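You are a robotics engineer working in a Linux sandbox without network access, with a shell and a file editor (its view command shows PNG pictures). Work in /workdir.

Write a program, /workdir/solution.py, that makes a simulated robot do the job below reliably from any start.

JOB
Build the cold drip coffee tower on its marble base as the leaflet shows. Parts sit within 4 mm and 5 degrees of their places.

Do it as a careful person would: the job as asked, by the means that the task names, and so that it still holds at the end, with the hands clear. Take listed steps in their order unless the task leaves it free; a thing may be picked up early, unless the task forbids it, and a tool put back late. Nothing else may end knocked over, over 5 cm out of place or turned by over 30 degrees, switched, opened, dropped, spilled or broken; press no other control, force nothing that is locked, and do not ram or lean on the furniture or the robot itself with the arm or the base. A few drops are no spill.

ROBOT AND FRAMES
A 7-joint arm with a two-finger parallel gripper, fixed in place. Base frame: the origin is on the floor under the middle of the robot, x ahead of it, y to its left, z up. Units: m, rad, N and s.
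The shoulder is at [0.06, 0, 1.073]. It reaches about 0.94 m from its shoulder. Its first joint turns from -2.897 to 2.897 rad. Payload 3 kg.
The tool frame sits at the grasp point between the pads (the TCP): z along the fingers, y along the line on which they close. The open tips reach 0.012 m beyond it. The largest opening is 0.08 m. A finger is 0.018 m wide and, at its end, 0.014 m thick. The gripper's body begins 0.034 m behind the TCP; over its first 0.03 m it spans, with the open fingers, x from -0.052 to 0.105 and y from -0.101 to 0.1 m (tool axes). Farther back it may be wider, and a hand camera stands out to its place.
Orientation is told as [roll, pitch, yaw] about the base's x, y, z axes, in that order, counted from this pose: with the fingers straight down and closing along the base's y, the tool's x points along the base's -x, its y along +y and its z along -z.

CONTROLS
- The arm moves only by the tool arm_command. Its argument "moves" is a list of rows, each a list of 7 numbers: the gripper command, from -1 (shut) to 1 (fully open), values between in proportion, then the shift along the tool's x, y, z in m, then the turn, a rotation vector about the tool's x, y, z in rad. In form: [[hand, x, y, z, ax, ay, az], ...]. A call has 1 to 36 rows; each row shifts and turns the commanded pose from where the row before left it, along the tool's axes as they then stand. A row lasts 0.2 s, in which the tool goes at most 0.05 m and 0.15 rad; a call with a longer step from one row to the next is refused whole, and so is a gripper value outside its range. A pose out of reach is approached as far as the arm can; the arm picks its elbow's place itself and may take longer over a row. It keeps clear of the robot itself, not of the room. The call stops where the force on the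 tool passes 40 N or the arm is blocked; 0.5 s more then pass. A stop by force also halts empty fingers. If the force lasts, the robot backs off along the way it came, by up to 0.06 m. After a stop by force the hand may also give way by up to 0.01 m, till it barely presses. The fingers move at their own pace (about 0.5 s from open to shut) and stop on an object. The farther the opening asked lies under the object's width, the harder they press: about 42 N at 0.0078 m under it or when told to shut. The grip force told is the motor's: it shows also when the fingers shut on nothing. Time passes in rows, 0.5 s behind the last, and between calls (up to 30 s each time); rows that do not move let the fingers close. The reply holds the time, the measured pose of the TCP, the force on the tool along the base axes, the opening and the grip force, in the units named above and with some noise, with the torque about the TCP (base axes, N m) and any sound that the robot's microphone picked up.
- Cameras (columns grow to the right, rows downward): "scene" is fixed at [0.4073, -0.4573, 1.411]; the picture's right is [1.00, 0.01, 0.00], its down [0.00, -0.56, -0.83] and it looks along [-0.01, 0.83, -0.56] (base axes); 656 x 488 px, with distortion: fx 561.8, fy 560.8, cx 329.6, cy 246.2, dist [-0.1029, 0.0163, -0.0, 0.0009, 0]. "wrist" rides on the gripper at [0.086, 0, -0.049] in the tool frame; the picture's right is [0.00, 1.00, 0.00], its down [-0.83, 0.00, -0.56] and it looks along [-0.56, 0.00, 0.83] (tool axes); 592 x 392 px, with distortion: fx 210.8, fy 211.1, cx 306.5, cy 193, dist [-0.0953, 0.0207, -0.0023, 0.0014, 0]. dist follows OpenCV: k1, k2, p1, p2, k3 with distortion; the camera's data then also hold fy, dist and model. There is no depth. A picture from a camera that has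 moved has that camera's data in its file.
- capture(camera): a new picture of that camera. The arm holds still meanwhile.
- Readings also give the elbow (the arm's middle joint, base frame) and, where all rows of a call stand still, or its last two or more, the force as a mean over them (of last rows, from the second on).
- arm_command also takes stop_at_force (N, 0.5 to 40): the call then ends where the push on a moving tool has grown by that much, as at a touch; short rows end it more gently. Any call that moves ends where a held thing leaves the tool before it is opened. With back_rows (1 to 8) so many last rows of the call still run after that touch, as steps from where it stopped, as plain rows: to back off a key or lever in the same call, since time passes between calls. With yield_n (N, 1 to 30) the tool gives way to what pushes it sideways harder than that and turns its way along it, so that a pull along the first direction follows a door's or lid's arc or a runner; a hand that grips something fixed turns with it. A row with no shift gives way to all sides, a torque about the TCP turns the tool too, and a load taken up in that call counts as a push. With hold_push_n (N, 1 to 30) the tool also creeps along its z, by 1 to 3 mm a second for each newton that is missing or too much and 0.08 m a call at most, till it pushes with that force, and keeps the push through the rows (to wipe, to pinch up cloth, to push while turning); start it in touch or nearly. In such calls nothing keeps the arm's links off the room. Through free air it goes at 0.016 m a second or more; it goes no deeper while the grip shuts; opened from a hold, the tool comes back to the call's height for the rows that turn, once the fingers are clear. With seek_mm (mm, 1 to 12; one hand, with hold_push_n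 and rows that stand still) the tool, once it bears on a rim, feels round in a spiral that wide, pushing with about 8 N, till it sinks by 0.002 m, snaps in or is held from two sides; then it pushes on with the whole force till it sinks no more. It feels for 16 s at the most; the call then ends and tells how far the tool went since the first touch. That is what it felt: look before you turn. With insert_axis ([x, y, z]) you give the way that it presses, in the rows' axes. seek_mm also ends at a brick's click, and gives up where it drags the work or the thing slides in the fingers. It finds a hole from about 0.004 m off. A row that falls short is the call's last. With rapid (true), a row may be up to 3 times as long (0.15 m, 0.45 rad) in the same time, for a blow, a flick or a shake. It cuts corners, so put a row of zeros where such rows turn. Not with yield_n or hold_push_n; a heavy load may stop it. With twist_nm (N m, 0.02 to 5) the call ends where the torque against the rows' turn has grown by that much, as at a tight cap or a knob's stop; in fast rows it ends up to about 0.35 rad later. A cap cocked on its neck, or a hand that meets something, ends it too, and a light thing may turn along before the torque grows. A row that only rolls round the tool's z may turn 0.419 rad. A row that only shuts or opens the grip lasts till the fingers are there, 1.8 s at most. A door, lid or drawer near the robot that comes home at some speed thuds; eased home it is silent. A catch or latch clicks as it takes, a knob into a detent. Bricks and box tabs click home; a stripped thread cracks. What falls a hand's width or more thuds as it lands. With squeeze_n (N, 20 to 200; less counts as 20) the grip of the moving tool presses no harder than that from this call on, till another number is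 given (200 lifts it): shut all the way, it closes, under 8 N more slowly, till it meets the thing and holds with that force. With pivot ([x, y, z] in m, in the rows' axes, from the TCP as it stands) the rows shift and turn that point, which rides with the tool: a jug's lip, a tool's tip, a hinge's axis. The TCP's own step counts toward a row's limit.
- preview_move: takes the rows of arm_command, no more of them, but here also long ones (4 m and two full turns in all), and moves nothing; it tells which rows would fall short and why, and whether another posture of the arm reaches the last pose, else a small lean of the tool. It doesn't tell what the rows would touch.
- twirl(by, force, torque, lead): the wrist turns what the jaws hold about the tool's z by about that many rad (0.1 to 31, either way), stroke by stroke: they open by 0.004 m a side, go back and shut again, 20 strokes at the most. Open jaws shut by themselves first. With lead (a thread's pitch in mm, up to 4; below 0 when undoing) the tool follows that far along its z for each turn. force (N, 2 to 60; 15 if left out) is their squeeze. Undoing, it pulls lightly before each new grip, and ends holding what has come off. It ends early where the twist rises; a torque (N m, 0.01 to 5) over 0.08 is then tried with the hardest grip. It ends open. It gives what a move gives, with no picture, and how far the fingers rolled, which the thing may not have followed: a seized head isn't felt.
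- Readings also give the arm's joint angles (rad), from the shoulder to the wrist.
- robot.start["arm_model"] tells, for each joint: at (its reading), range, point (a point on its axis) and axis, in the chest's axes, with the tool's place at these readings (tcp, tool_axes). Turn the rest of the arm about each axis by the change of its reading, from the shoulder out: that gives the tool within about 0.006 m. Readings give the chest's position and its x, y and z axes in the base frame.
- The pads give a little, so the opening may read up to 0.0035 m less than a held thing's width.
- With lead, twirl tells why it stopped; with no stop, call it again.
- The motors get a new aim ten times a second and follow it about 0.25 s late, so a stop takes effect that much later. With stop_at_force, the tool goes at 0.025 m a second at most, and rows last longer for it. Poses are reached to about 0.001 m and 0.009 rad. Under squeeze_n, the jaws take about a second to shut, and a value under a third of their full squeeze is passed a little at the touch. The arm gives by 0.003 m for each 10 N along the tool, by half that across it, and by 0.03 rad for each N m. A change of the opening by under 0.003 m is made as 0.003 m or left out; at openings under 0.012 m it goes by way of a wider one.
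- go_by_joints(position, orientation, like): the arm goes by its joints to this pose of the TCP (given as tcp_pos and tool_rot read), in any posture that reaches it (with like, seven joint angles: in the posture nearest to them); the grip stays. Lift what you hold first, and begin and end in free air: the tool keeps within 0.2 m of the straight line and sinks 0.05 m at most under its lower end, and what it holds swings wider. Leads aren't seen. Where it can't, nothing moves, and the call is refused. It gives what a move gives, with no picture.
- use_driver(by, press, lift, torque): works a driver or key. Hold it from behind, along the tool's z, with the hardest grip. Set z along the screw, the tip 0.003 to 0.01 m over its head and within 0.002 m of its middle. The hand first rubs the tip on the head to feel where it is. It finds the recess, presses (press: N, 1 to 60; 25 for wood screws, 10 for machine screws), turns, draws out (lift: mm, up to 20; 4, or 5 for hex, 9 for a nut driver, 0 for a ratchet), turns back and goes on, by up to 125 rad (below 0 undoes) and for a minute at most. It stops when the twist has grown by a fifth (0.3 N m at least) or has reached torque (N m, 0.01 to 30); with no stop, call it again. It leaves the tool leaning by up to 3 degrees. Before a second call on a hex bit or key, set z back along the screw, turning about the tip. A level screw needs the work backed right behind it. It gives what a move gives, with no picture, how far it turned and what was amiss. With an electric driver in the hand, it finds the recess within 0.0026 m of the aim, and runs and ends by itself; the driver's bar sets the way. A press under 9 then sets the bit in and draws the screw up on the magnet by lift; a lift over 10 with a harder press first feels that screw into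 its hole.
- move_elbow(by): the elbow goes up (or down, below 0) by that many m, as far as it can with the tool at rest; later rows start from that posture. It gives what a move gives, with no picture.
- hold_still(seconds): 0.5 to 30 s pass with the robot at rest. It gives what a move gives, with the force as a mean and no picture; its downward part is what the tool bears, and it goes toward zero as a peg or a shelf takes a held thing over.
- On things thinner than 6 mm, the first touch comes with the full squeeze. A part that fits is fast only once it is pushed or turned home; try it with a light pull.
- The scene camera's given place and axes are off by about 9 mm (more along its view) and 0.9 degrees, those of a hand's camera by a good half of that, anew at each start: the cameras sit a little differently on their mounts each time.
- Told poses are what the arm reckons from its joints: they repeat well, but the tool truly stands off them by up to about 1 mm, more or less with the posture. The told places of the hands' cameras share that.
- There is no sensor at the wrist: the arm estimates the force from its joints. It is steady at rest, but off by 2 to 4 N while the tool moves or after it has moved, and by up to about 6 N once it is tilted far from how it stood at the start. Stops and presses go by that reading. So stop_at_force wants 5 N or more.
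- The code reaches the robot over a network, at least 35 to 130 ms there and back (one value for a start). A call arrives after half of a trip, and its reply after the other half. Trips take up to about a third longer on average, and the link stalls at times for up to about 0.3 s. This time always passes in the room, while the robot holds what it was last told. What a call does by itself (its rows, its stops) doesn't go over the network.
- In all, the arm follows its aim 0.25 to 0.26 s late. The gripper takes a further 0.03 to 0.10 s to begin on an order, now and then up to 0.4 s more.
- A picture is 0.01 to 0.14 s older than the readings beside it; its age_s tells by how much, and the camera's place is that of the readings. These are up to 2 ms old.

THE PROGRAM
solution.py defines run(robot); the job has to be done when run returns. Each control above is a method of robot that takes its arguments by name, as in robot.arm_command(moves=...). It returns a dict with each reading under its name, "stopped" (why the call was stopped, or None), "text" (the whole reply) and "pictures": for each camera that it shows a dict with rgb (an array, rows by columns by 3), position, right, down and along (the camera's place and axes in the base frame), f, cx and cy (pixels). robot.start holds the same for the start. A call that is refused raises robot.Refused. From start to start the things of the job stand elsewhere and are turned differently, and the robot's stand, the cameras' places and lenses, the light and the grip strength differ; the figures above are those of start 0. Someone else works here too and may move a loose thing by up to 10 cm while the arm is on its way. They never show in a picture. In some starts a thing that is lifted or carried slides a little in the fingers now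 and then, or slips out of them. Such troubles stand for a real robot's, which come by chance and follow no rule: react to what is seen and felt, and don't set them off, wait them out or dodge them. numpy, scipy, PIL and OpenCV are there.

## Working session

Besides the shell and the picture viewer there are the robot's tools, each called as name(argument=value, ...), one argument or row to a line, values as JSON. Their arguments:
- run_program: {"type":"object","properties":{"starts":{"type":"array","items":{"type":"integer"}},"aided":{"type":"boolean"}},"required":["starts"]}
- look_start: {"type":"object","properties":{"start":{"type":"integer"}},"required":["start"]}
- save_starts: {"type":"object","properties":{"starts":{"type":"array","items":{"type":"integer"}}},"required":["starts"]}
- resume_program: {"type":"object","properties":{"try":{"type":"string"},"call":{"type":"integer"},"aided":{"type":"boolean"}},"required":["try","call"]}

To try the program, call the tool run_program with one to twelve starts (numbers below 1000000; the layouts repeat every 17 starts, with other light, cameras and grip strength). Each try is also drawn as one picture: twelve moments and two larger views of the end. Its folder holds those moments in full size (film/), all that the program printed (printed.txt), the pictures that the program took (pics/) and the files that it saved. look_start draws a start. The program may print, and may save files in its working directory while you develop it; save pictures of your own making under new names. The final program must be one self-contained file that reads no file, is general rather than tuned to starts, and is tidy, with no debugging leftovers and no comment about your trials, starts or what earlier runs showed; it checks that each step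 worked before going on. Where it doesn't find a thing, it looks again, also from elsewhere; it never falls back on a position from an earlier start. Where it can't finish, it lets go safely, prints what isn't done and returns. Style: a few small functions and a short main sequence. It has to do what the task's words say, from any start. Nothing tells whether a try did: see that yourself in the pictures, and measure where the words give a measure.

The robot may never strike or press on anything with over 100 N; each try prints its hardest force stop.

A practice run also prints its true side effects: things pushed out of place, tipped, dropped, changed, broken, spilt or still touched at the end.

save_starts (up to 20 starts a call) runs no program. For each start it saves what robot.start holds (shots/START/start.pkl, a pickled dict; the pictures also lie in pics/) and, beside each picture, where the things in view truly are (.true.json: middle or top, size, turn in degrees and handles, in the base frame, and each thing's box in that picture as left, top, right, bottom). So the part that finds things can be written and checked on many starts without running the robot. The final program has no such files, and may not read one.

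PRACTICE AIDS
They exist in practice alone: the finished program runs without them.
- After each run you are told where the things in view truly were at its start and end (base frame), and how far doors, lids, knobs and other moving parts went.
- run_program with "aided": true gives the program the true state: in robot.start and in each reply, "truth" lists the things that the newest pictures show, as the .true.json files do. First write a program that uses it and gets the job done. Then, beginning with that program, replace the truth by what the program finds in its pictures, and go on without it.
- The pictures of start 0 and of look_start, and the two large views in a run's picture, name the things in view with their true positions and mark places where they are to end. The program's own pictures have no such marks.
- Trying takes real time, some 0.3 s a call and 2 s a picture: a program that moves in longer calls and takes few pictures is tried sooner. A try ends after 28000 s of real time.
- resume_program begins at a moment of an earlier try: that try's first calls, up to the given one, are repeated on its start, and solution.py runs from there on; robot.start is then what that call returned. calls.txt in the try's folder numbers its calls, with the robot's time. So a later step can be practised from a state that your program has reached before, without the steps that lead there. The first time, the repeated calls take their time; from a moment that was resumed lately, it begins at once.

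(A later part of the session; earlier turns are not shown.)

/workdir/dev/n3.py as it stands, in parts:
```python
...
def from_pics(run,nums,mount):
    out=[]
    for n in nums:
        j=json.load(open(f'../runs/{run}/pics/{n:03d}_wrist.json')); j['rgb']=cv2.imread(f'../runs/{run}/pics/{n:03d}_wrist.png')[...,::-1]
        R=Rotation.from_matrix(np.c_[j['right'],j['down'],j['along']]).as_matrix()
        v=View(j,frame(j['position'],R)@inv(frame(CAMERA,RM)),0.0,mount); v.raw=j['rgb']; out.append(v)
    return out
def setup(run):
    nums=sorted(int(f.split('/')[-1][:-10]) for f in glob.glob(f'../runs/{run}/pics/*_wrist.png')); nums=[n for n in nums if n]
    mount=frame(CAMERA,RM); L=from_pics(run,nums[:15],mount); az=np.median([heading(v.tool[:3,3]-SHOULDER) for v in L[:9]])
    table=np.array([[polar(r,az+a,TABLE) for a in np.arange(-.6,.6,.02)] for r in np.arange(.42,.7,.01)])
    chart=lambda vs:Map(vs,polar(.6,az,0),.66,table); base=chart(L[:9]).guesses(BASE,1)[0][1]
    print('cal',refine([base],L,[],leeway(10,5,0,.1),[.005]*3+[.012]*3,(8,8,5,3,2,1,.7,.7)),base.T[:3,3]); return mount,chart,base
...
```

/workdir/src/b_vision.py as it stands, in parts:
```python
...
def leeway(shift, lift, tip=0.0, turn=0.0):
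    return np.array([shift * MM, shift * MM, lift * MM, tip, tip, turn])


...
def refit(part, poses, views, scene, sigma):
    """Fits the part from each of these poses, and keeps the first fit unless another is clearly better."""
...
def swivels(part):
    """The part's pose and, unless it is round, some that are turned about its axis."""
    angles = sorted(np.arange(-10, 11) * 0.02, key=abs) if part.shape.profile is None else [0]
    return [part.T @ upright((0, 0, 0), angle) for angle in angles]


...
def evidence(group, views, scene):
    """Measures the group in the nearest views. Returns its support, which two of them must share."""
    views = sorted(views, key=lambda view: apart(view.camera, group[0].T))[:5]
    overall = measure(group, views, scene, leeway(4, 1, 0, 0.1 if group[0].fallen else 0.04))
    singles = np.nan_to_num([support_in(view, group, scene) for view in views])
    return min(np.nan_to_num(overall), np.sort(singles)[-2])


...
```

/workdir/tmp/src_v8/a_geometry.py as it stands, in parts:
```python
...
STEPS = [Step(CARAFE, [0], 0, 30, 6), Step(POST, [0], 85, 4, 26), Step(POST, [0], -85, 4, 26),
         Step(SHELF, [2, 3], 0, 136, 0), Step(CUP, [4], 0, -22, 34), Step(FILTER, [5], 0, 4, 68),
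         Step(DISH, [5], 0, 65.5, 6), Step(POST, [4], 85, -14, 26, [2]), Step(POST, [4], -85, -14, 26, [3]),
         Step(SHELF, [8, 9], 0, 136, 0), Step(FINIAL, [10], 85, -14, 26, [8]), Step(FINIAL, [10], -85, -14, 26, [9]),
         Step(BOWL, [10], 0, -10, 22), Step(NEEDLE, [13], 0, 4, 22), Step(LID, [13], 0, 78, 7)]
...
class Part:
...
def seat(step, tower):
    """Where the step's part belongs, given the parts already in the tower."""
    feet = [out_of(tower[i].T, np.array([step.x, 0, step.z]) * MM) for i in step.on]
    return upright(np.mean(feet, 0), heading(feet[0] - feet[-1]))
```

View /workdir/tmp/p1.png

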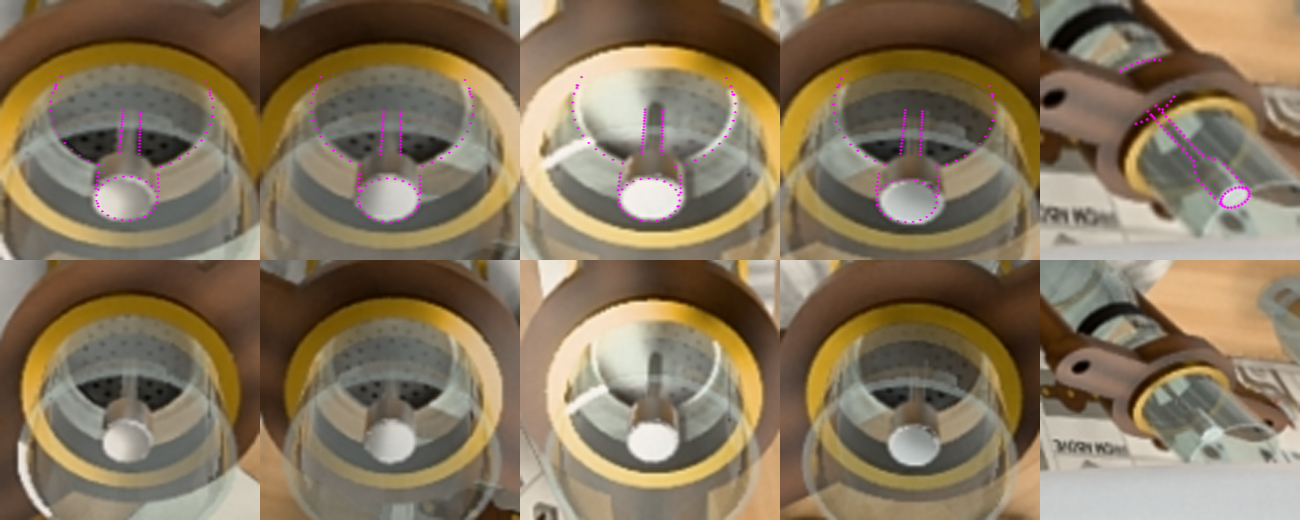

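```bash
cd /workdir/dev && cat > p11.py <<'E'
# support at empty and filled seats, from the views after each placing
from n3 import *
import collections
E,F=collections.defaultdict(list),collections.defaultdict(list)
for run in sys.argv[1:]:
    mount,chart,base=setup(run)
    nums=sorted(int(f.split('/')[-1][:-10]) for f in glob.glob(f'../runs/{run}/pics/*_wrist.png')); nums=[n for n in nums if n]
    C=[l.split() for l in open(f'../runs/{run}/calls.txt')]; caps=[int(c[0]) for c in C if c[-1]=='capture']
    placed=[int(l.split()[0]) for l in open(f'../runs/{run}/log.txt') if ' placed ' in l]
    if len(placed)!=15: continue
    V=from_pics(run,[nums[caps.index(i)] for i in placed],mount); tower=[base]
    for k,st in enumerate(STEPS):
        for D_,vs in((E,V[max(k-2,0):k]),(F,V[k:k+1])):
            for v in vs:
                p=Part(st.shape,seat(st,tower)); D_[k].append(refit(p,swivels(p),[v],tower,leeway(.6,0,0,.01)))
        if k>=3:
            p=Part(st.shape,seat(st,tower)); E[k+100].append(evidence([p],V[k-3:k],tower))
        tower.append(Part(st.shape,seat(st,tower)))
for k,st in enumerate(STEPS): print(k+1,st.shape.name,'empty max %.2f'%max(E[k],default=0),'multi %.2f'%max(E[k+100],default=0),'filled min %.2f'%min(F[k]))
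E
OMP_NUM_THREADS=1 timeout 560 python3 p11.py 044_start1056 044_start1068 044_start1072 044_start1102 044_start189 034_start155 034_start156 034_start157 034_start158 034_start159 034_start160 034_start161 2>&1 | grep -v ^cal
```

```text
1 carafe empty max 0.00 multi 0.00 filled min 0.39
2 post empty max 0.15 multi 0.00 filled min 0.50
3 post empty max 0.11 multi 0.00 filled min 0.57
4 shelf empty max 0.15 multi 0.13 filled min 0.46
5 cup empty max 0.13 multi 0.15 filled min 0.39
6 filter empty max 0.11 multi 0.10 filled min 0.28
7 dish empty max 0.23 multi 0.15 filled min 0.44
8 post empty max 0.16 multi 0.26 filled min 0.40
9 post empty max 0.13 multi 0.12 filled min 0.48
10 shelf empty max 0.17 multi 0.16 filled min 0.50
11 finial empty max 0.22 multi 0.19 filled min 0.35
12 finial empty max 0.08 multi 0.17 filled min 0.38
13 bowl empty max 0.16 multi 0.13 filled min 0.23
14 needle empty max 0.23 multi 0.15 filled min 0.31
15 lid empty max 0.20 multi 0.20 filled min 0.36
```

```bash
cd /workdir && ls && ls dev src && wc -l src/*.py && cat src/e_job.py
```

```text
dev
pics
runs
shots
solution.py
src
start0
tmp
dev:
__pycache__
b1.py
b2.py
b3.py
ba.py
brief.sh
build.py
c1.py
c2.py
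c3.py
c4.py
c5.py
c6.py
cal2.npy
collect.py
collect2.py
core.py
data.py
dbg.py
dropall.txt
drops.json
e1.py
edit.py
f0.py
f1.py
f10.py
f2.py
f3.py
f4.py
f5.py
f6.py
f7.py
f8.py
f9.py
g1.py
g2.py
g3.py
g4.py
g5.py
g6.py
g7.py
h1.py
h2.py
h3.py
h4.py
h5.py
h6.py
h7.py
h8.py
hand1.py
k1.py
lib.py
lint.py
m1.pkl
m1.py
m2.py
mer.py
mounts.pkl
n0.py
n1.py
n2.py
n3.py
n4.py
o1.py
o2.py
o3.py
off.py
p1.py
p10.py
p11.py
p2.py
p3.py
p4.py
p5.py
p6.py
p7.py
p8.py
p9.py
q1.py
q2.py
r1.py
r2.py
r3.py
r4.py
r5.py
s1.py
s2.py
s3.py
s4.py
show.sh
t1.py
t2.py
t3.py
v1.py
verdict.py
vis.py
walls.pkl
x1.py
x2.py

src:
a_geometry.py
b_vision.py
c_planning.py
d_arm.py
e_job.py
  306 src/a_geometry.py
  331 src/b_vision.py
  286 src/c_planning.py
  106 src/d_arm.py
  400 src/e_job.py
 1429 total


# ---------------------------------------------------------------- taking stock

class Bench:
    """The arm, and what it has seen of the things on the table."""

    def __init__(self, robot):
        self.arm = Arm(robot)
        self.tower, self.loose, self.fixed = [], [], []
        self.spots, self.tried = [], []                 # bare places on the table; grips used so far
        self.origins = defaultdict(list)                # for each shape, the poses from which one was taken
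        scene = robot.start["pictures"]["scene"]
        watched = scene["position"] + scene["along"] * (TABLE + 0.02 - scene["position"][2]) / scene["along"][2]
        self.azimuth = heading(watched - SHOULDER)      # of the middle of the work top
        self.table = np.array([[polar(r, self.azimuth + a, TABLE) for a in np.arange(-0.6, 0.6, 0.02)]
                               for r in np.arange(0.42, 0.7, 0.01)])

    @property
    def scene(self):
        return self.tower + self.loose + self.fixed

    @property
    def parts(self):
        return self.tower + self.loose + ([self.arm.load] if self.arm.load else [])

    @property
    def missing(self):
        return list((Counter(KIT) - Counter(part.shape for part in self.parts)).elements())

    @property
    def steps_left(self):
        return STEPS[max(len(self.tower) - 1, 0):]

    def view_from(self, pose):
        """Goes up, across and down to the pose, and takes a picture there."""
        arm, level = self.arm, max(self.arm.pose[2, 3], pose[2, 3])
        if apart(arm.pose, pose) > 0.03 or angle_between(arm.pose, pose) > 0.1:
            level = crossing(arm.pose, pose, round(arm.opening, 3), self.scene, self.arm.load)
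            arm.go(shaft(arm.pose, level))
            arm.swing(shaft(pose, level)[-1])
        arm.go(shaft(pose, level)[::-1], stop_at_force=2 * TOUCH)
        return arm.look()

    def tour(self, poses):
        """Pictures from these poses, taken with the fingers shut."""
        self.arm.hand = -1.0
        poses = [vantage(pose, self.scene) for pose in poses]
        return [self.view_from(pose) for pose in poses if reachable(pose)]

    def survey(self, turn=0.0):
        """Pictures of the whole work top."""
        side = 1 if wrap(coordinates(self.arm.pose)[1] - self.azimuth) < 0 else -1
        stops = [(0.49, a, -0.3) for a in (-0.75, -0.25, 0.25, 0.75)]
        stops += [(0.66, a, -0.15) for a in (0.7, 0.35, 0, -0.35, -0.7)]
        return self.tour([from_coordinates(r, self.azimuth + side * a - turn / 8, 1.06, turn, lean)
                          for r, a, lean in stops])

    def look_around(self, place):
        """Pictures of one place from several sides."""
        yaws = heading(place - SHOULDER) + np.array([-1.1, 0, 1.1, 2.2])
        return self.tour([tool_pose([*place[:2], 0.96], yaw, -0.1) for yaw in yaws])

    def chart(self, views):
        return Map(views, polar(0.6, self.azimuth, 0), 0.66, self.table)


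def calibrate(bench, views):
    """Finds the base, and from more views of it how the camera sits on the hand."""
    stops = [(0, 1.0, 0, 0), (0, 0.92, 1.3, 0), (0.04, 0.93, 0, -0.35),
             (0, 0.92, 0, 0), (0, 0.92, -1.3, 0), (-0.05, 0.93, 0, 0.25)]
    for _, base in bench.chart(views).guesses(BASE, 1):
        radius, azimuth = coordinates(base.T)[:2]
        more = bench.tour([from_coordinates(radius + out, azimuth, z, turn, lean) for out, z, turn, lean in stops])
        support = refine([base], views + more, [], leeway(10, 5, 0, 0.1), [0.005] * 3 + [0.012] * 3,
                         (8, 8, 5, 3, 2, 1, 0.7, 0.7))
        D.log("calibrated", support, D.err(base), bench.arm.mount[:3, 3] * 1000)  #D
        if support > 0.35:
            bench.tower = [base]


def update(bench, chart, fallen=False):
    """Follows the base, should it have been shifted, and adds the missing parts that the chart shows."""
    for _, base in chart.guesses(BASE, 1):
        if apart(base.T, bench.tower[0].T) > 3 * MM:
            old, moved = bench.tower[0].T, [replace(part) for part in bench.tower]
            nudge(moved, [*(base.T - old)[:2, 3], 0, 0, 0, wrap(2 * heading((inv(old) @ base.T)[:, 0])) / 2])
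            if evidence(moved, chart.views, bench.loose) > 0.3:
                bench.tower = moved
                D.log("tower followed", D.err(moved[0]))  #D
    found = find(chart, bench.missing, bench.parts, fallen)
    bench.loose += found
    D.log("found", [(p.shape.name + " FALLEN" * int(p.fallen), D.err(p)) for p in found], "missing", [s.name for s in bench.missing])  #D


def search(bench, fallen=False):
    """Looks all over for what is missing, from two sides."""
    for turn in (0.8, -0.8):
        if bench.missing:
            update(bench, bench.chart(bench.survey(turn)), fallen)


def take_stock(bench):
    for turn in (0, 0.8, -0.8):
        views = bench.survey(turn)
        calibrate(bench, views)
        if bench.tower:
            break
    else:
        raise Trouble("the base was not found")
    chart = bench.chart(views)
    update(bench, chart)
    search(bench)
    posts = [part for part in bench.loose if part.shape is POST]
    if len(posts) < 2:
        raise Trouble("the posts were not found")
    rack = rack_under(posts)
    bench.fixed = [rack] + find_cards(chart, rack, bench.parts)
    bench.spots = bare_spots(chart, bench.loose)


# ---------------------------------------------------------------- handling a part

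SIDESTEPS = [MM * r * np.array([np.cos(a), np.sin(a), 0]) for r, count in ((0, 2), (1, 4), (2, 6))
             for a in np.arange(count) * 2 * np.pi / count + r]
SNUG = np.array([0.7 * MM, MM, 0.5 * MM, 0.012, 0.005, 0.01])       # the play of a part in the fingers
FILTER_DROP = 11 * MM       # the fingers have no room to take the filter any deeper into the cup


def line(start, end, step):
    """Poses from start (left out) straight to end, which is turned the same way."""
    return list(np.linspace(start, end, int(np.ceil(norm(end - start) / step)) + 1)[1:])


def pick(bench, part, grip):
    arm, rule, views = bench.arm, Part(part.shape, inv(grip) @ part.T, held=True).rule, []
    hold, wait = inv(part.T) @ grip, inv(part.T) @ standoff(part, grip)
    arm.hand = rule.opening / 40 - 1
    bench.tried.append(grip)
    bench.origins[part.shape].append(part.T)
    for height in (0.068, 0.006):
        views.append(bench.view_from(raised(part.T @ wait, height)))
        measure([part], views, bench.parts, leeway(2, 0.7, turn=0.02))
        support = support_in(views[-1], [part], bench.parts)
        D.log(" seen", support, D.err(part))  #D
        if not support > (0.15 if part.fallen else 0.22):
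            bench.loose.remove(part)
            raise Trouble(f"the {part.shape.name} is not where it was")
    bench.loose.remove(part)
    if arm.settle(raised(part.T @ wait, 0), np.zeros(3)):
        arm.lower(line(part.T @ wait, part.T @ hold, 6 * MM))
    if norm((arm.pose - part.T @ hold)[:3, 3]) > 3 * MM:
        arm.move([part.T @ wait], stop_at_force=2 * TOUCH)
        raise Trouble(f"something is in the way to the {part.shape.name}")
    arm.grip(0)
    D.log(" width", arm.opening, arm.force)  #D
    if not max(rule.width - 5, 1) < arm.opening / MM < rule.width + 4:
        arm.grip(rule.opening * MM)
        arm.move([part.T @ wait], stop_at_force=2 * TOUCH)
        raise Trouble(f"the fingers did not get the {part.shape.name}")
    arm.load = Part(part.shape, inv(arm.pose) @ part.T, held=True)
    arm.rise(0.035)
    D.drop(bench, globals())  #D


def measure_load(load, view):
    """The held part mostly sits as it was gripped, but it may have slid down, swivelled or tipped."""
    before = load.T  #D
    refit(load, [frame(-slide * view.tool[2, :3]) @ load.T for slide in np.arange(0, 22, 1.5) * MM], [view], [], SNUG)
    support, tipped = refit(load, swivels(load), [view], [], SNUG), replace(load)
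    if measure([tipped], [view], [], 4 * SNUG * [1, 0.3, 1, 0.5, 4, 0.5]) > support + 0.1:
        load.T = tipped.T
    D.log(" held", support, D.err(load, view.tool), D.change(before, load.T), "SLID" if norm((before - load.T)[:3, 3]) > 3 * MM or angle_between(before, load.T) > 0.035 else "", "tipped" if load.T is tipped.T else "")  #D


def facing(bench, goal):
    """The turn of the held part on the goal that leaves the hand the most room."""
    pose, _ = plan_placing(bench.arm.load, goal, bench.scene)
    D.log(" placing", _ * 1000, pose is not None and coordinates(pose)[3:])  #D
    if pose is None:
        raise Trouble(f"there is no room to set the {bench.arm.load.shape.name} down")
    return inv(goal) @ pose @ bench.arm.load.T


def hover(bench, goal, height):
    view = bench.view_from(raised(goal @ inv(bench.arm.load.T), height))
    measure_load(bench.arm.load, view)
    return view


def sink(bench, goal, depth, hole=None, slack=6 * MM):
    """Lowers the held part onto the goal, which lies depth under the first rim; under that rim it makes
    for a second hole, if given. Returns whether it met ground within the slack, else draws it back."""
    arm, load = bench.arm, bench.arm.load
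    pose, top = goal @ inv(load.T), depth + 3 * MM
    drop = FILTER_DROP if load.shape is FILTER and depth else 0
    shift = np.zeros(3) if hole is None else (hole - goal[:3, 3]) * [1, 1, 0]
    if arm.settle(frame(UP * top) @ pose, load.T[:3, 3]):
        arm.lower([frame(shift * (T[2, 3] - pose[2, 3] < depth - 6 * MM)) @ T
                   for T in line(frame(UP * top) @ pose, frame(UP * (drop or -slack)) @ pose, 2.5 * MM)])
    above = (arm.pose @ load.T)[2, 3] - goal[2, 3]
    D.log(" down", above * 1000, D.err(load, arm.pose), arm.force)  #D
    home = 2 * MM - slack < above < max(3.5 * MM, depth / 3)
    if not home:
        arm.rise(depth + 0.009 - above)
    return home


def let_go(bench):
    """Opens the fingers and draws them clear of the part."""
    arm = bench.arm
    part, rule, arm.load = Part(arm.load.shape, arm.pose @ arm.load.T), arm.load.rule, None
    arm.rise(arm.pose[2, 3] - arm.aim[2, 3])
    arm.grip(rule.release * MM)
    if part.shape is FILTER and arm.pose[2, 3] > TABLE + 0.1:
        arm.grip(0)
    arm.move([standoff(part, arm.aim)], stop_at_force=2 * TOUCH)


def put_down(bench, goal):
    """Leaves the held part on the table, or in the rack, and returns it."""
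    pose, shape = goal @ facing(bench, goal), bench.arm.load.shape
    depth, slack = (26 * MM, 6 * MM) if bench.fixed[0].gap(goal[:3, 3]) < 0 else (0, 26 * MM)
    for height in (0.04, 0.015):
        hover(bench, pose, depth + height)
    if not any(sink(bench, frame(sidestep) @ pose, depth, slack=slack) for sidestep in SIDESTEPS[:6]):
        raise Trouble(f"the {shape.name} cannot be put down")
    let_go(bench)
    if shape is FILTER and tilt(goal) < 1:      # let go at a slant, it tips onto its foot
        goal = upright([*goal[:2, 3], TABLE])
    bench.loose.append(Part(shape, goal))
    return bench.loose[-1]


def put_back(bench):
    """Leaves what is still held where it came from, or else on a bare spot."""
    load = bench.arm.load
    for goal in bench.origins[load.shape][-1:] + roomiest(bench.spots, bench.scene, load.shape) if load else []:
        with suppress(Trouble):
            if bench.arm.load:
                put_down(bench, goal)


# ---------------------------------------------------------------- the job

def measure_tower(bench, views, parts=()):
    """Fits the tower as a whole, then these of its parts, which have a little play."""
    measure(bench.tower, views, bench.parts, leeway(1, 0.7, 0, 0.006))
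    support = support_in(views[-1], bench.tower, bench.parts)
    D.log(" tower", support, D.err(bench.tower[0]))  #D
    if not support > 0.2:
        raise Trouble("the tower is not where it was")
    for part in parts:
        before = part.T  #D
        refine([part], views, bench.parts, leeway(0.4, 0, 0, 0.005))
        D.log(" under", part.shape.name, D.err(part), D.change(before, part.T))  #D


def set_in(bench, step):
    """Seats the held part in the tower, feeling around if it catches on a rim."""
    tower, depth = bench.tower, step.depth * MM
    spin = facing(bench, seat(step, tower))
    views = [hover(bench, seat(step, tower) @ spin, depth + 0.045)]
    measure_tower(bench, views)
    for sidestep in SIDESTEPS:
        views = [views[0], hover(bench, seat(step, tower) @ spin, depth + 0.009)]
        measure_tower(bench, views, [tower[i] for i in step.on + step.below])
        hole = tower[step.below[0]].T[:3, 3] + sidestep if step.below else None
        if sink(bench, frame(sidestep) @ seat(step, tower) @ spin, depth, hole):
            return let_go(bench)
    raise Trouble(f"the {step.shape.name} does not go in")


def inspect(bench, step):
    """Looks at the part that was just set in, from several sides if need be."""
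    view, part = bench.view_from(raised(bench.arm.pose, 0.02)), Part(step.shape, seat(step, bench.tower))
    measure(bench.tower, [view], bench.parts + [part], leeway(1, 0.7, 0, 0.006))
    goal = part.T = seat(step, bench.tower)
    support = refit(part, swivels(part), [view], bench.parts, leeway(0.6, 0, 0, 0.01))
    D.log(" placed", support, D.err(part), D.change(goal, part.T))  #D
    bench.loose.append(part)
    if not (support > 0.2 or evidence([part], [view] + bench.look_around(goal[:3, 3]), bench.tower) > 0.2):
        bench.loose.remove(part)
        raise Trouble(f"the {step.shape.name} is not seen in its place")
    if apart(part.T, goal) > 3 * MM or step.shape is SHELF and angle_between(part.T, goal) > 0.025:
        raise Trouble(f"the {step.shape.name} sits askew")
    bench.tower.append(bench.loose.pop())


def move(bench, part, goals):
    """Takes a loose part to one of these goals off the tower, if it can. Returns the part as it then rests."""
    grip, _, goal = plan_move(part, goals, bench.scene, bench.tried)
    D.log("STEP", 0, part.shape.name, "MOVE", _ * 1000, grip is not None and coordinates(grip)[3:5])  #D
    if grip is None:
        return part
    pick(bench, part, grip)
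    return put_down(bench, goal)


def lay_out(bench, part, goals, later, spots):
    """Lays a fallen part on one of the spots, if it will be easier to take to the goals from there."""
    shape, room = part.shape, plan_move(part, goals, later)[1]
    tip = min(TILTS[shape], key=lambda tip: abs(tip - tilt(part.T)))

    def room_at(bed, enough):
        first = plan_grip(part, bed, bench.scene)[1]
        return first if first <= enough else min(first, max(plan_move(Part(shape, bed), goals, later)[1], MM))

    beds = [(0, resting(shape, spot, yaw, tip)) for spot in spots for yaw in np.arange(8) * np.pi / 4]
    bed, more = best_pose(beds if room < 4 * MM else [], room_at)
    D.log(" bed", room * 1000, more * 1000)  #D
    return move(bench, part, [bed]) if more > room + 2 * MM else part


def tend(bench, part):
    """A fallen part is gripped at a slant to be set upright, for which it may first have to be laid out,
    even twice. The needle and the filter, which go inside vessels, are stood up to be gripped anew."""
    shape, tower = part.shape, list(bench.tower)
    while (step := STEPS[len(tower) - 1]).shape is not shape:
        tower.append(Part(step.shape, seat(step, tower)))
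    later = tower + [p for p in bench.loose if p is not part] + bench.fixed
    spots = [T[:3, 3] for T in roomiest(bench.spots, later, shape)]
    goals = {NEEDLE: bench.origins[NEEDLE][:1], FILTER: [resting(shape, spot, 0, 0.45) for spot in spots]
             }.get(shape, [seat(step, tower)])
    if (laid := lay_out(bench, part, goals, later, spots)) is not part:
        part = lay_out(bench, laid, goals, later, spots)
    if shape in (NEEDLE, FILTER):
        move(bench, part, goals)


def build(bench, step):
    for part in [p for p in bench.loose if p.fallen]:
        tend(bench, part)
    grip, _, part = choose(step.shape, seat(step, bench.tower), bench.loose, bench.tower + bench.fixed, bench.tried)
    D.log("STEP", len(bench.tower), step.shape.name, _ * 1000, grip is not None and coordinates(grip)[3:5])  #D
    if grip is None:
        raise Trouble(f"no {step.shape.name} was found within reach")
    pick(bench, part, grip)
    set_in(bench, step)
    inspect(bench, step)


def make_room(bench):
    """Moves aside the parts that the growing tower would put out of the hand's reach."""
    rooms = rehearse(bench.steps_left, bench.tower, bench.loose, bench.fixed)
    D.log("rooms", [(p.shape.name[:3], round(r * 1000)) for p, r in rooms.items()])  #D
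    for part in [p for p in rooms if rooms[p] < 3 * MM and p.shape not in (POST, NEEDLE) and not p.fallen]:
        others, best, goals = [p for p in bench.loose if p is not part], max(rooms[part], 0), []
        for spot in roomiest(bench.spots, bench.tower + others + bench.fixed, part.shape):
            then = rehearse(bench.steps_left, bench.tower, others + [Part(part.shape, spot)], bench.fixed)
            room = min([plan_grip(part, spot, bench.scene, bench.tried)[1]]
                       + [then[p] for p in then if then[p] < rooms.get(p, np.inf) - MM])
            D.log(" spot", spot[:2, 3], room * 1000)  #D
            if room > best + MM * len(goals):
                best, goals = room, [spot]
        if goals:
            move(bench, part, goals)


def recover(bench):
    """Puts back what is still held and looks around again."""
    here = bench.arm.pose[:3, 3]
    put_back(bench)
    if bench.arm.load:
        raise Trouble(f"the {bench.arm.load.shape.name} cannot be put down")
    update(bench, bench.chart(bench.look_around(here)), fallen=True)
    search(bench, fallen=True)


def assemble(bench):
    """Works through the steps; after a setback it looks around and takes the step again."""
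    setbacks = Counter()
    while bench.steps_left:
        try:
            if setbacks:
                recover(bench)
            make_room(bench)
            for step in bench.steps_left:
                build(bench, step)
        except (Trouble, bench.arm.robot.Refused):
            D.log("TROUBLE", sys.exc_info()[1])  #D
            setbacks[len(bench.tower)] += 1
            if setbacks[len(bench.tower)] > 4:
                raise


def run(robot):
    robot = D.wrap(robot)  #D
    bench = Bench(robot)
    try:
        take_stock(bench)
        assemble(bench)
    except (Trouble, robot.Refused) as trouble:
        print(f"Not done, because {trouble}: {', '.join(step.shape.name for step in bench.steps_left)}")
        put_back(bench)
    finally:  #D
        D.save()  #D
    with suppress(Trouble, robot.Refused):
        bench.tour([from_coordinates(0.33, bench.azimuth, 1.1, 0, 0)])      # the hand clear of the tower
    D.save()  #D
```

```bash
cd /workdir && cat src/b_vision.py
```

```text
# ---------------------------------------------------------------- seeing

FULL = 248                          # a colour channel above this is washed out
WOOD = np.array([1.5, 1.3, 1.0])    # the proportions of red, green and blue in light wood


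def sample(image, uv):
    return cv2.remap(image, uv.astype(np.float32), None, cv2.INTER_LINEAR)


class View:
    """A wrist picture and the tool's pose and opening when it was taken."""

    def __init__(self, picture, tool, opening, mount):
        self.lens, self.tool = {k: picture[k] for k in ("f", "fy", "cx", "cy", "dist")}, tool
        self.mount = mount      # shared by all views, so that calibrating it corrects them all
        self.rgb = cv2.GaussianBlur(picture["rgb"].astype(np.float32), (0, 0), 0.5)
        self.channels = (cv2.erode(self.rgb, np.ones((3, 3))) < FULL).sum(-1, np.float32)
        gain = 3 / np.maximum(self.channels, 1)[..., None]      # edges show only in channels that are not washed out
        self.gx, self.gy = (gain * cv2.Scharr(self.rgb, -1, *d) / 32 for d in ((1, 0), (0, 1)))
        self.open = np.zeros(self.rgb.shape[:2], np.float32)
        self.open[3:int(picture["cy"] + 0.78 * picture["fy"]), 3:-3] = 1
        for low, high in hand_boxes(opening)[:6]:
            corners = self.project(out_of(tool, np.array(list(product(*zip(low - MM, high + MM))))))
            cv2.fillConvexPoly(self.open, cv2.convexHull(np.rint(corners).astype(np.int32)), 0)

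    @property
    def camera(self):
        return self.tool @ self.mount

    def project(self, P):
        Q = into(self.camera, P)
        x, y = (np.clip(Q[..., i] / np.maximum(Q[..., 2], 1e-4), -2.5, 2.5) for i in (0, 1))
        k1, k2, p1, p2, k3 = self.lens["dist"]
        r = x * x + y * y
        scale = 1 + r * (k1 + r * (k2 + r * k3))
        u = x * scale + 2 * p1 * x * y + p2 * (r + 2 * x * x)
        v = y * scale + 2 * p2 * x * y + p1 * (r + 2 * y * y)
        return np.stack([self.lens["f"] * u + self.lens["cx"], self.lens["fy"] * v + self.lens["cy"]], -1)

    def shows(self, uv):
        return sample(self.open, uv.reshape(len(uv), -1, 2)).reshape(uv.shape[:-1]) > 0.99

    def pixels(self, P):
        uv = self.project(P)
        return sample(self.rgb, uv)[self.shows(uv)]

    def colours(self, wood):
        """How far each pixel has each of the kit's colours, judged against the table's."""
        red, light, blue = np.moveaxis(np.log((self.rgb + 10) / (wood + 10)), -1, 0)
        full_red, full_green, white = np.moveaxis(self.rgb > FULL, -1, 0)       # truly brighter than they read
        light = np.where(full_green & ~white & (blue < 0.2), np.maximum(light, blue), light)
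        red, blue = red - light, blue - light
        red = np.where(full_red, np.maximum(red, -np.maximum(blue, 0)), red)

        def ramp(value, none, full):
            return np.clip((value - none) / (full - none), 0, 1)
        brass = ramp(blue, -0.12, -0.45) * ramp(red, 0.22, 0.14) * ramp(light, -0.9, -0.6)
        return {"pale": ramp(red, -0.05, -0.12) * ramp(blue, 0.04, 0.13) * ramp(light, -1.3, -0.9),
                "dark": ramp(light, -0.15, -0.4) * ramp(red, -0.08, -0.02) * ramp(red, 0.6, 0.4) * (1 - brass),
                "black": ramp(light, -0.4, -1.0) * ramp(red, 0.12, 0.04),
                "wood": ramp(abs(red), 0.1, 0.06) * ramp(abs(blue), 0.16, 0.1) * ramp(light, -0.5, -0.3),
                "red": ramp(red, 0.4, 0.7), "brass": brass}


def hidden(P, view, scene):
    """Which points lie behind an opaque part, as the camera sees them."""
    ray = view.camera[:3, 3] - P
    along = np.minimum(np.geomspace(1.5 * MM, 0.3, 36) / norm(ray, axis=1, keepdims=True), 1)
    Q = P[:, None] + ray[:, None] * along[..., None]
    low, high = Q.min((0, 1)), Q.max((0, 1))
    behind = np.zeros(len(P), bool)
    for part in scene:
        T = part.pose(view.tool)
        size = part.shape.blocks.sum(1).max() + part.shape.height * np.sin(tilt(T))
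        if part.shape.opaque and norm((T[:3, 3] - np.clip(T[:3, 3], low, high))[:2]) < size:
            behind |= part.shape.contains(into(T, Q)).any(1)
    return behind


def scan(part, pivot, view, scene, offsets):
    """Edge strength across the part's visible outline, and the outline's shift (px) per
    unit of twist of the part about the pivot and of the camera."""
    T, camera = part.pose(view.tool), view.camera
    outline = part.shape.outline(into(T, camera[:3, 3]))
    P, tangent = out_of(T, outline[:, :3]), outline[:, 3:] @ T[:3, :3].T
    uv = view.project(P)
    seen = view.shows(uv) & (sample(view.channels, uv[None])[0] > 0)
    if seen.any():
        seen[seen] = ~hidden(P[seen], view, {part, *scene})
    if not seen.any():
        return np.zeros((0, len(offsets))), np.zeros((0, 12))
    P, tangent, uv = P[seen], tangent[seen], uv[seen]
    slope = np.stack([view.project(P + d) - uv for d in np.eye(3) * 1e-5], -1) / 1e-5
    along = unit(np.einsum("nij,nj->ni", slope, tangent))
    across = along[:, ::-1] * [1, -1]
    at = uv[:, None] + offsets[:, None] * across[:, None]
    gx, gy = (cv2.remap(g, at.astype(np.float32), None, cv2.INTER_CUBIC) for g in (view.gx, view.gy))
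    edge, skew = (norm(gx * d[:, :1, None] + gy * d[:, 1:, None], axis=2) for d in (across, along))
    pull = np.einsum("ni,nij->nj", across, slope)
    by_part, by_camera = (np.c_[pull @ F[:3, :3], np.cross(P - F[:3, 3], pull) @ F[:3, :3]] for F in (pivot, camera))
    return np.sqrt(np.maximum(edge ** 2 - 2 * skew ** 2, 0)) * view.shows(at), np.c_[by_part, -by_camera]


def scan_all(group, views, scene, span):
    """A group of parts moves as one: about the TCP if it is held, else about its first part's middle."""
    offsets = np.arange(-2 * span, 2 * span + 1) / 2
    scans = [scan(part, view.tool if part.held else frame(group[0].middle), view, scene, offsets)
             for part in group for view in views]
    return offsets, *map(np.vstack, zip(*scans))


def nudge(group, d):
    pivot = np.eye(4) if group[0].held else frame(group[0].middle)
    for part in group:
        part.T = pivot @ twist(d) @ inv(pivot) @ part.T


def saturate(edge):
    return edge ** 2 / (edge ** 2 + 36)


def nearest_edges(offsets, edge, width):
    """For each outline point the offset and strength of the best edge within about width."""
    left, mid, right = edge[:, :-2], edge[:, 1:-1], edge[:, 2:]
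    peak = (mid > left) & (mid >= right)
    place = offsets[1:-1] + peak * 0.25 * (right - left) / np.maximum(2 * mid - left - right, 1e-6)
    strength = peak * saturate(mid) * np.sqrt(mid / (mid.max(1, keepdims=True) + 1e-6))
    best = np.arange(len(edge)), (strength * np.exp(-0.5 * (place / width) ** 2)).argmax(1)
    return place[best], strength[best]


def snap(group, views, scene, sigma):
    """Moves the group, by a few sigma at most, to where its outline meets the most edges."""
    J = scan_all(group, views, scene, 1)[2][:, :6]
    if len(J) < 12:
        return
    span = int(np.clip(3 * norm(J * sigma, axis=1).max(), 4, 45))
    _, edge, J = scan_all(group, views, scene, span)
    noise = np.r_[np.zeros((1, 6)), np.random.default_rng(0).uniform(-2.5, 2.5, (900, 6))] * sigma
    best = np.zeros(6)
    for scale in (1, 0.3, 0.1):
        blurred = gaussian_filter1d(saturate(edge), 1 + scale * span / 8, axis=1)
        trial = best + scale * noise
        column = np.clip(np.rint(2 * (trial @ J[:, :6].T + span)).astype(int), 0, 4 * span)
        merit = blurred[np.arange(len(J)), column].mean(1) - 0.003 * norm(trial / (sigma + 1e-9), axis=1) ** 2
        best = trial[merit.argmax()]
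    nudge(group, best)


def refine(group, views, scene, sigma, camera_sigma=(0,) * 6, widths=(1.5, 1, 0.7)):
    """Least-squares fit of the outline to the edges; sigma says how far each of the six
    freedoms may stray. Returns the share of the outline that then lies on edges."""
    sigma, total = np.r_[sigma, camera_sigma], np.zeros(12)
    for width in widths:
        offsets, edge, J = scan_all(group, views, scene, int(2 * width + 1.7))
        if len(J) < 12:
            return np.nan
        miss, strength = nearest_edges(offsets, edge, width)
        J, step = J * sigma, np.zeros(12)
        for _ in range(5):
            near = 1 / (1 + ((miss - J @ step) / (0.6 * width)) ** 2)
            weighted = J.T * strength * near * min(1, 60 * len(views) / len(J))
            step = np.linalg.solve(weighted @ J + np.eye(12), weighted @ miss - total)
        total += step
        nudge(group, (step * sigma)[:6])
        views[0].mount[:] = views[0].mount @ twist((step * sigma)[6:])
    return np.mean(strength * near)


def leeway(shift, lift, tip=0.0, turn=0.0):
    return np.array([shift * MM, shift * MM, lift * MM, tip, tip, turn])


def measure(group, views, scene, sigma):
    snap(group, views, scene, sigma)
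    return refine(group, views, scene, sigma)


def refit(part, poses, views, scene, sigma):
    """Fits the part from each of these poses, and keeps the first fit unless another is clearly better."""
    trials = [replace(part, T=T) for T in poses]
    supports = np.nan_to_num([refine([trial], views, scene, sigma, widths=(2.5, 1.5, 1, 0.7)) for trial in trials])
    best = np.argmax(supports - 0.04 * (np.arange(len(trials)) > 0))
    part.T = trials[best].T
    return supports[best]


def swivels(part):
    """The part's pose and, unless it is round, some that are turned about its axis."""
    angles = sorted(np.arange(-10, 11) * 0.02, key=abs) if part.shape.profile is None else [0]
    return [part.T @ upright((0, 0, 0), angle) for angle in angles]


def support_in(view, group, scene):
    """The share of the group's outline that lies on edges in one view; nan if it is out of sight."""
    return refine(group, [view], scene, np.zeros(6), widths=[0.7])


def evidence(group, views, scene):
    """Measures the group in the nearest views. Returns its support, which two of them must share."""
    views = sorted(views, key=lambda view: apart(view.camera, group[0].T))[:5]
    overall = measure(group, views, scene, leeway(4, 1, 0, 0.1 if group[0].fallen else 0.04))
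    singles = np.nan_to_num([support_in(view, group, scene) for view in views])
    return min(np.nan_to_num(overall), np.sort(singles)[-2])


class Map:
    """The views' colours, projected onto level planes over the table."""
    STEP = 3 * MM

    def __init__(self, views, centre, size, table):
        self.views, self.layers = views, {}
        reach = self.STEP * np.arange(-int(size / self.STEP), int(size / self.STEP) + 1)
        self.cells = np.stack(np.meshgrid(centre[0] + reach, centre[1] + reach, 0, indexing="ij"), -1)[:, :, 0]
        wood = np.median(np.vstack([view.pixels(table) for view in views]), 0)
        wood = np.where(wood > FULL, np.maximum(wood, wood[2] * WOOD), wood)
        self.colours = [view.colours(wood) for view in views]

    def layer(self, colour, z):
        if z not in self.layers:
            P = self.cells + UP * (TABLE + z)
            sums, count = dict.fromkeys(self.colours[0], 0), 0.2
            for view, colours in zip(self.views, self.colours):
                uv, ray = view.project(P), view.camera[:3, 3] - P
                weight = view.shows(uv) * (ray[..., 2] / norm(ray, axis=-1)) ** 3
                sums, count = {c: sums[c] + weight * sample(colours[c], uv) for c in sums}, count + weight
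            self.layers[z] = {c: (sums[c] / count).astype(np.float32) for c in sums}
        return self.layers[z][colour]

    def likeness(self, shape, yaw):
        total = 0
        for colour, weight, points in shape.paint:
            cell = np.rint(out_of(upright((0, 0, 0), yaw), points)[:, :2] / self.STEP).astype(int)
            half = abs(cell).max()
            kernel = np.zeros((2 * half + 1, 2 * half + 1), np.float32)
            np.add.at(kernel, tuple((cell + half).T), weight / len(cell))
            total = total + cv2.filter2D(self.layer(colour, round(points[:, 2].mean() / 0.006) * 0.006), -1, kernel)
        return total / sum(max(weight, 0) for _, weight, _ in shape.paint)

    def guesses(self, shape, count, yaws=np.arange(0, np.pi, 0.07)):
        """The places whose colours are most like the shape's, each with its likeness."""
        yaws = yaws if shape.profile is None else [0.0]
        maps = np.array([self.likeness(shape, yaw) for yaw in yaws])
        on_table = np.clip(cv2.blur(self.layer("wood", 0), (61, 61)) / 0.25, 0, 1) if shape in KIT else 1
        best = maps.max(0) * on_table
        peak = (best == maximum_filter(best, int(shape.blocks[0, 1:].sum() / self.STEP) + 5)) & (best > 0.12)
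        cells = sorted(zip(*np.nonzero(peak)), key=lambda cell: -best[cell])[:count]
        return [(best[c], Part(shape, upright(self.cells[c] + UP * TABLE, yaws[maps[:, c[0], c[1]].argmax()])))
                for c in cells]

    def fallen_guesses(self, shape, tip):
        """Likewise for the shape lying at this tilt: its colour must fill its lengthwise section and end there."""
        T, colour = frame(-UP * TABLE) @ resting(shape, (0, 0), 0, tip), shape.paint[0][0] if shape.opaque else "pale"
        paint = []
        for z in np.array_split(np.arange(MM, shape.height, 2 * MM)[:, None], 4):
            inside, beside = shape.radius(z) * np.linspace(-0.8, 0.8, 9), shape.radius(z) + [5 * MM, 9 * MM]
            plain = shape is NEEDLE and z.mean() < GRIPS[NEEDLE].tips * MM      # only its knob is red
            paint += [(colour, weight, out_of(T, np.dstack([0 * y, y, z + 0 * y]).reshape(-1, 3)))
                      for weight, y in ((-0.5 if plain else 1, inside), (-1, np.c_[beside, -beside]))]
        section = replace(shape, profile=None, paint=paint)
        return [(likeness, Part(shape, resting(shape, spot.T[:3, 3], yaw, tip)))
                for yaw in np.arange(24) * np.pi / 12 for likeness, spot in self.guesses(section, 20, [yaw])]

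    def bare(self, P):
        """Whether the table top was seen at these places."""
        return sample(self.layer("wood", 0), (P - self.cells[0, 0])[..., 1::-1] / self.STEP) > 0.2


def find(chart, wanted, known, fallen):
    """Looks for the wanted shapes on the chart, apart from the known parts; if asked, also for fallen ones."""
    def vacant(part, others):
        return all(other.gap(part.middle) > part.shape.blocks[0, 2] / 2 for other in others)

    found = []
    for shape in dict.fromkeys(wanted):
        lying = [guess for tip in TILTS.get(shape, []) * fallen for guess in chart.fallen_guesses(shape, tip)]
        lying = sorted((guess for guess in lying if vacant(guess[1], known)), key=lambda guess: -guess[0])
        standing = chart.guesses(shape, 3 * KIT.count(shape) + 3)
        if fallen and shape is FINIAL:      # it can also come to stand on its head
            standing += [(likeness, Part(shape, resting(shape, part.middle, 0, np.pi))) for likeness, part in standing]
        for likeness, part in standing + lying[:60]:
            least = max(0.2, 0.11 / likeness) if part.fallen else 0.25
            if vacant(part, known) and (support := evidence([part], chart.views, known)) > least:
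                found.append((support * likeness, part))
    parts, wanted = [], list(wanted)
    for _, part in sorted(found, key=lambda item: -item[0]):
        if part.shape in wanted and vacant(part, parts):
            wanted.remove(part.shape)
            parts.append(part)
    return parts


def rack_under(posts):
    """The rack, from its row of posts; its y axis points away from the robot."""
    feet = np.array([post.T[:3, 3] for post in posts])
    middle = feet.mean(0)
    back = np.cross(UP, np.linalg.svd((feet - middle) * [1, 1, 0])[2][0])
    back *= np.sign(back @ (middle - SHOULDER))
    return Part(RACK, upright([*(middle - 27 * MM * back)[:2], TABLE], heading(back) - np.pi / 2))


def card(T):
    """A leaflet's stand: a board that leans back over its foot plate, on two props."""
    return [Part(PLATE, T), Part(BOARD, T @ twist([0, -0.092, 0.002, -0.52, 0, 0])),
            Part(PROPS, T @ twist([0, 0.054, -0.008, 0.28, 0, 0])), Part(OVERHANG, T @ frame([0, 0.051, 0]))]


def find_cards(chart, rack, parts):
    """The leaflets' stands behind the rack, each facing the way that fits the pictures."""
    found = []
    for _, plate in chart.guesses(PLATE, 8, heading(rack.T[:, 0]) + np.arange(-0.2, 0.2, 0.015)):
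        measure([plate], chart.views, parts, leeway(8, 1, turn=0.02))
        for way in (card(plate.T), card(plate.T @ upright((0, 0, 0), np.pi))):
            support = refine(way[1:2], chart.views, parts, leeway(2, 2), widths=(4, 3, 2, 1, 0.7))
            if support > 0.3:
                found.append((support, way))
    cards = []
    for support, way in sorted(found, key=lambda item: -item[0]):
        if all(apart(way[0].T, other.T) > 0.3 for other in cards):
            cards += way
            D.log("card", support, np.r_[way[0].T[:2, 3] * 1000, np.degrees(heading(way[0].T[:, 0]))])  #D
    return cards


def bare_spots(chart, parts):
    """Places between the parts where there is nothing on the table, and those that the parts will leave."""
    spots = np.array([[*(a.T + b.T)[:2, 3] / 2, TABLE] for a, b in combinations(parts, 2)])
    return np.r_[spots[chart.bare(spots[:, None] + patch(0, 20, 0)).all(1)], [[*p.T[:2, 3], TABLE] for p in parts]]
```

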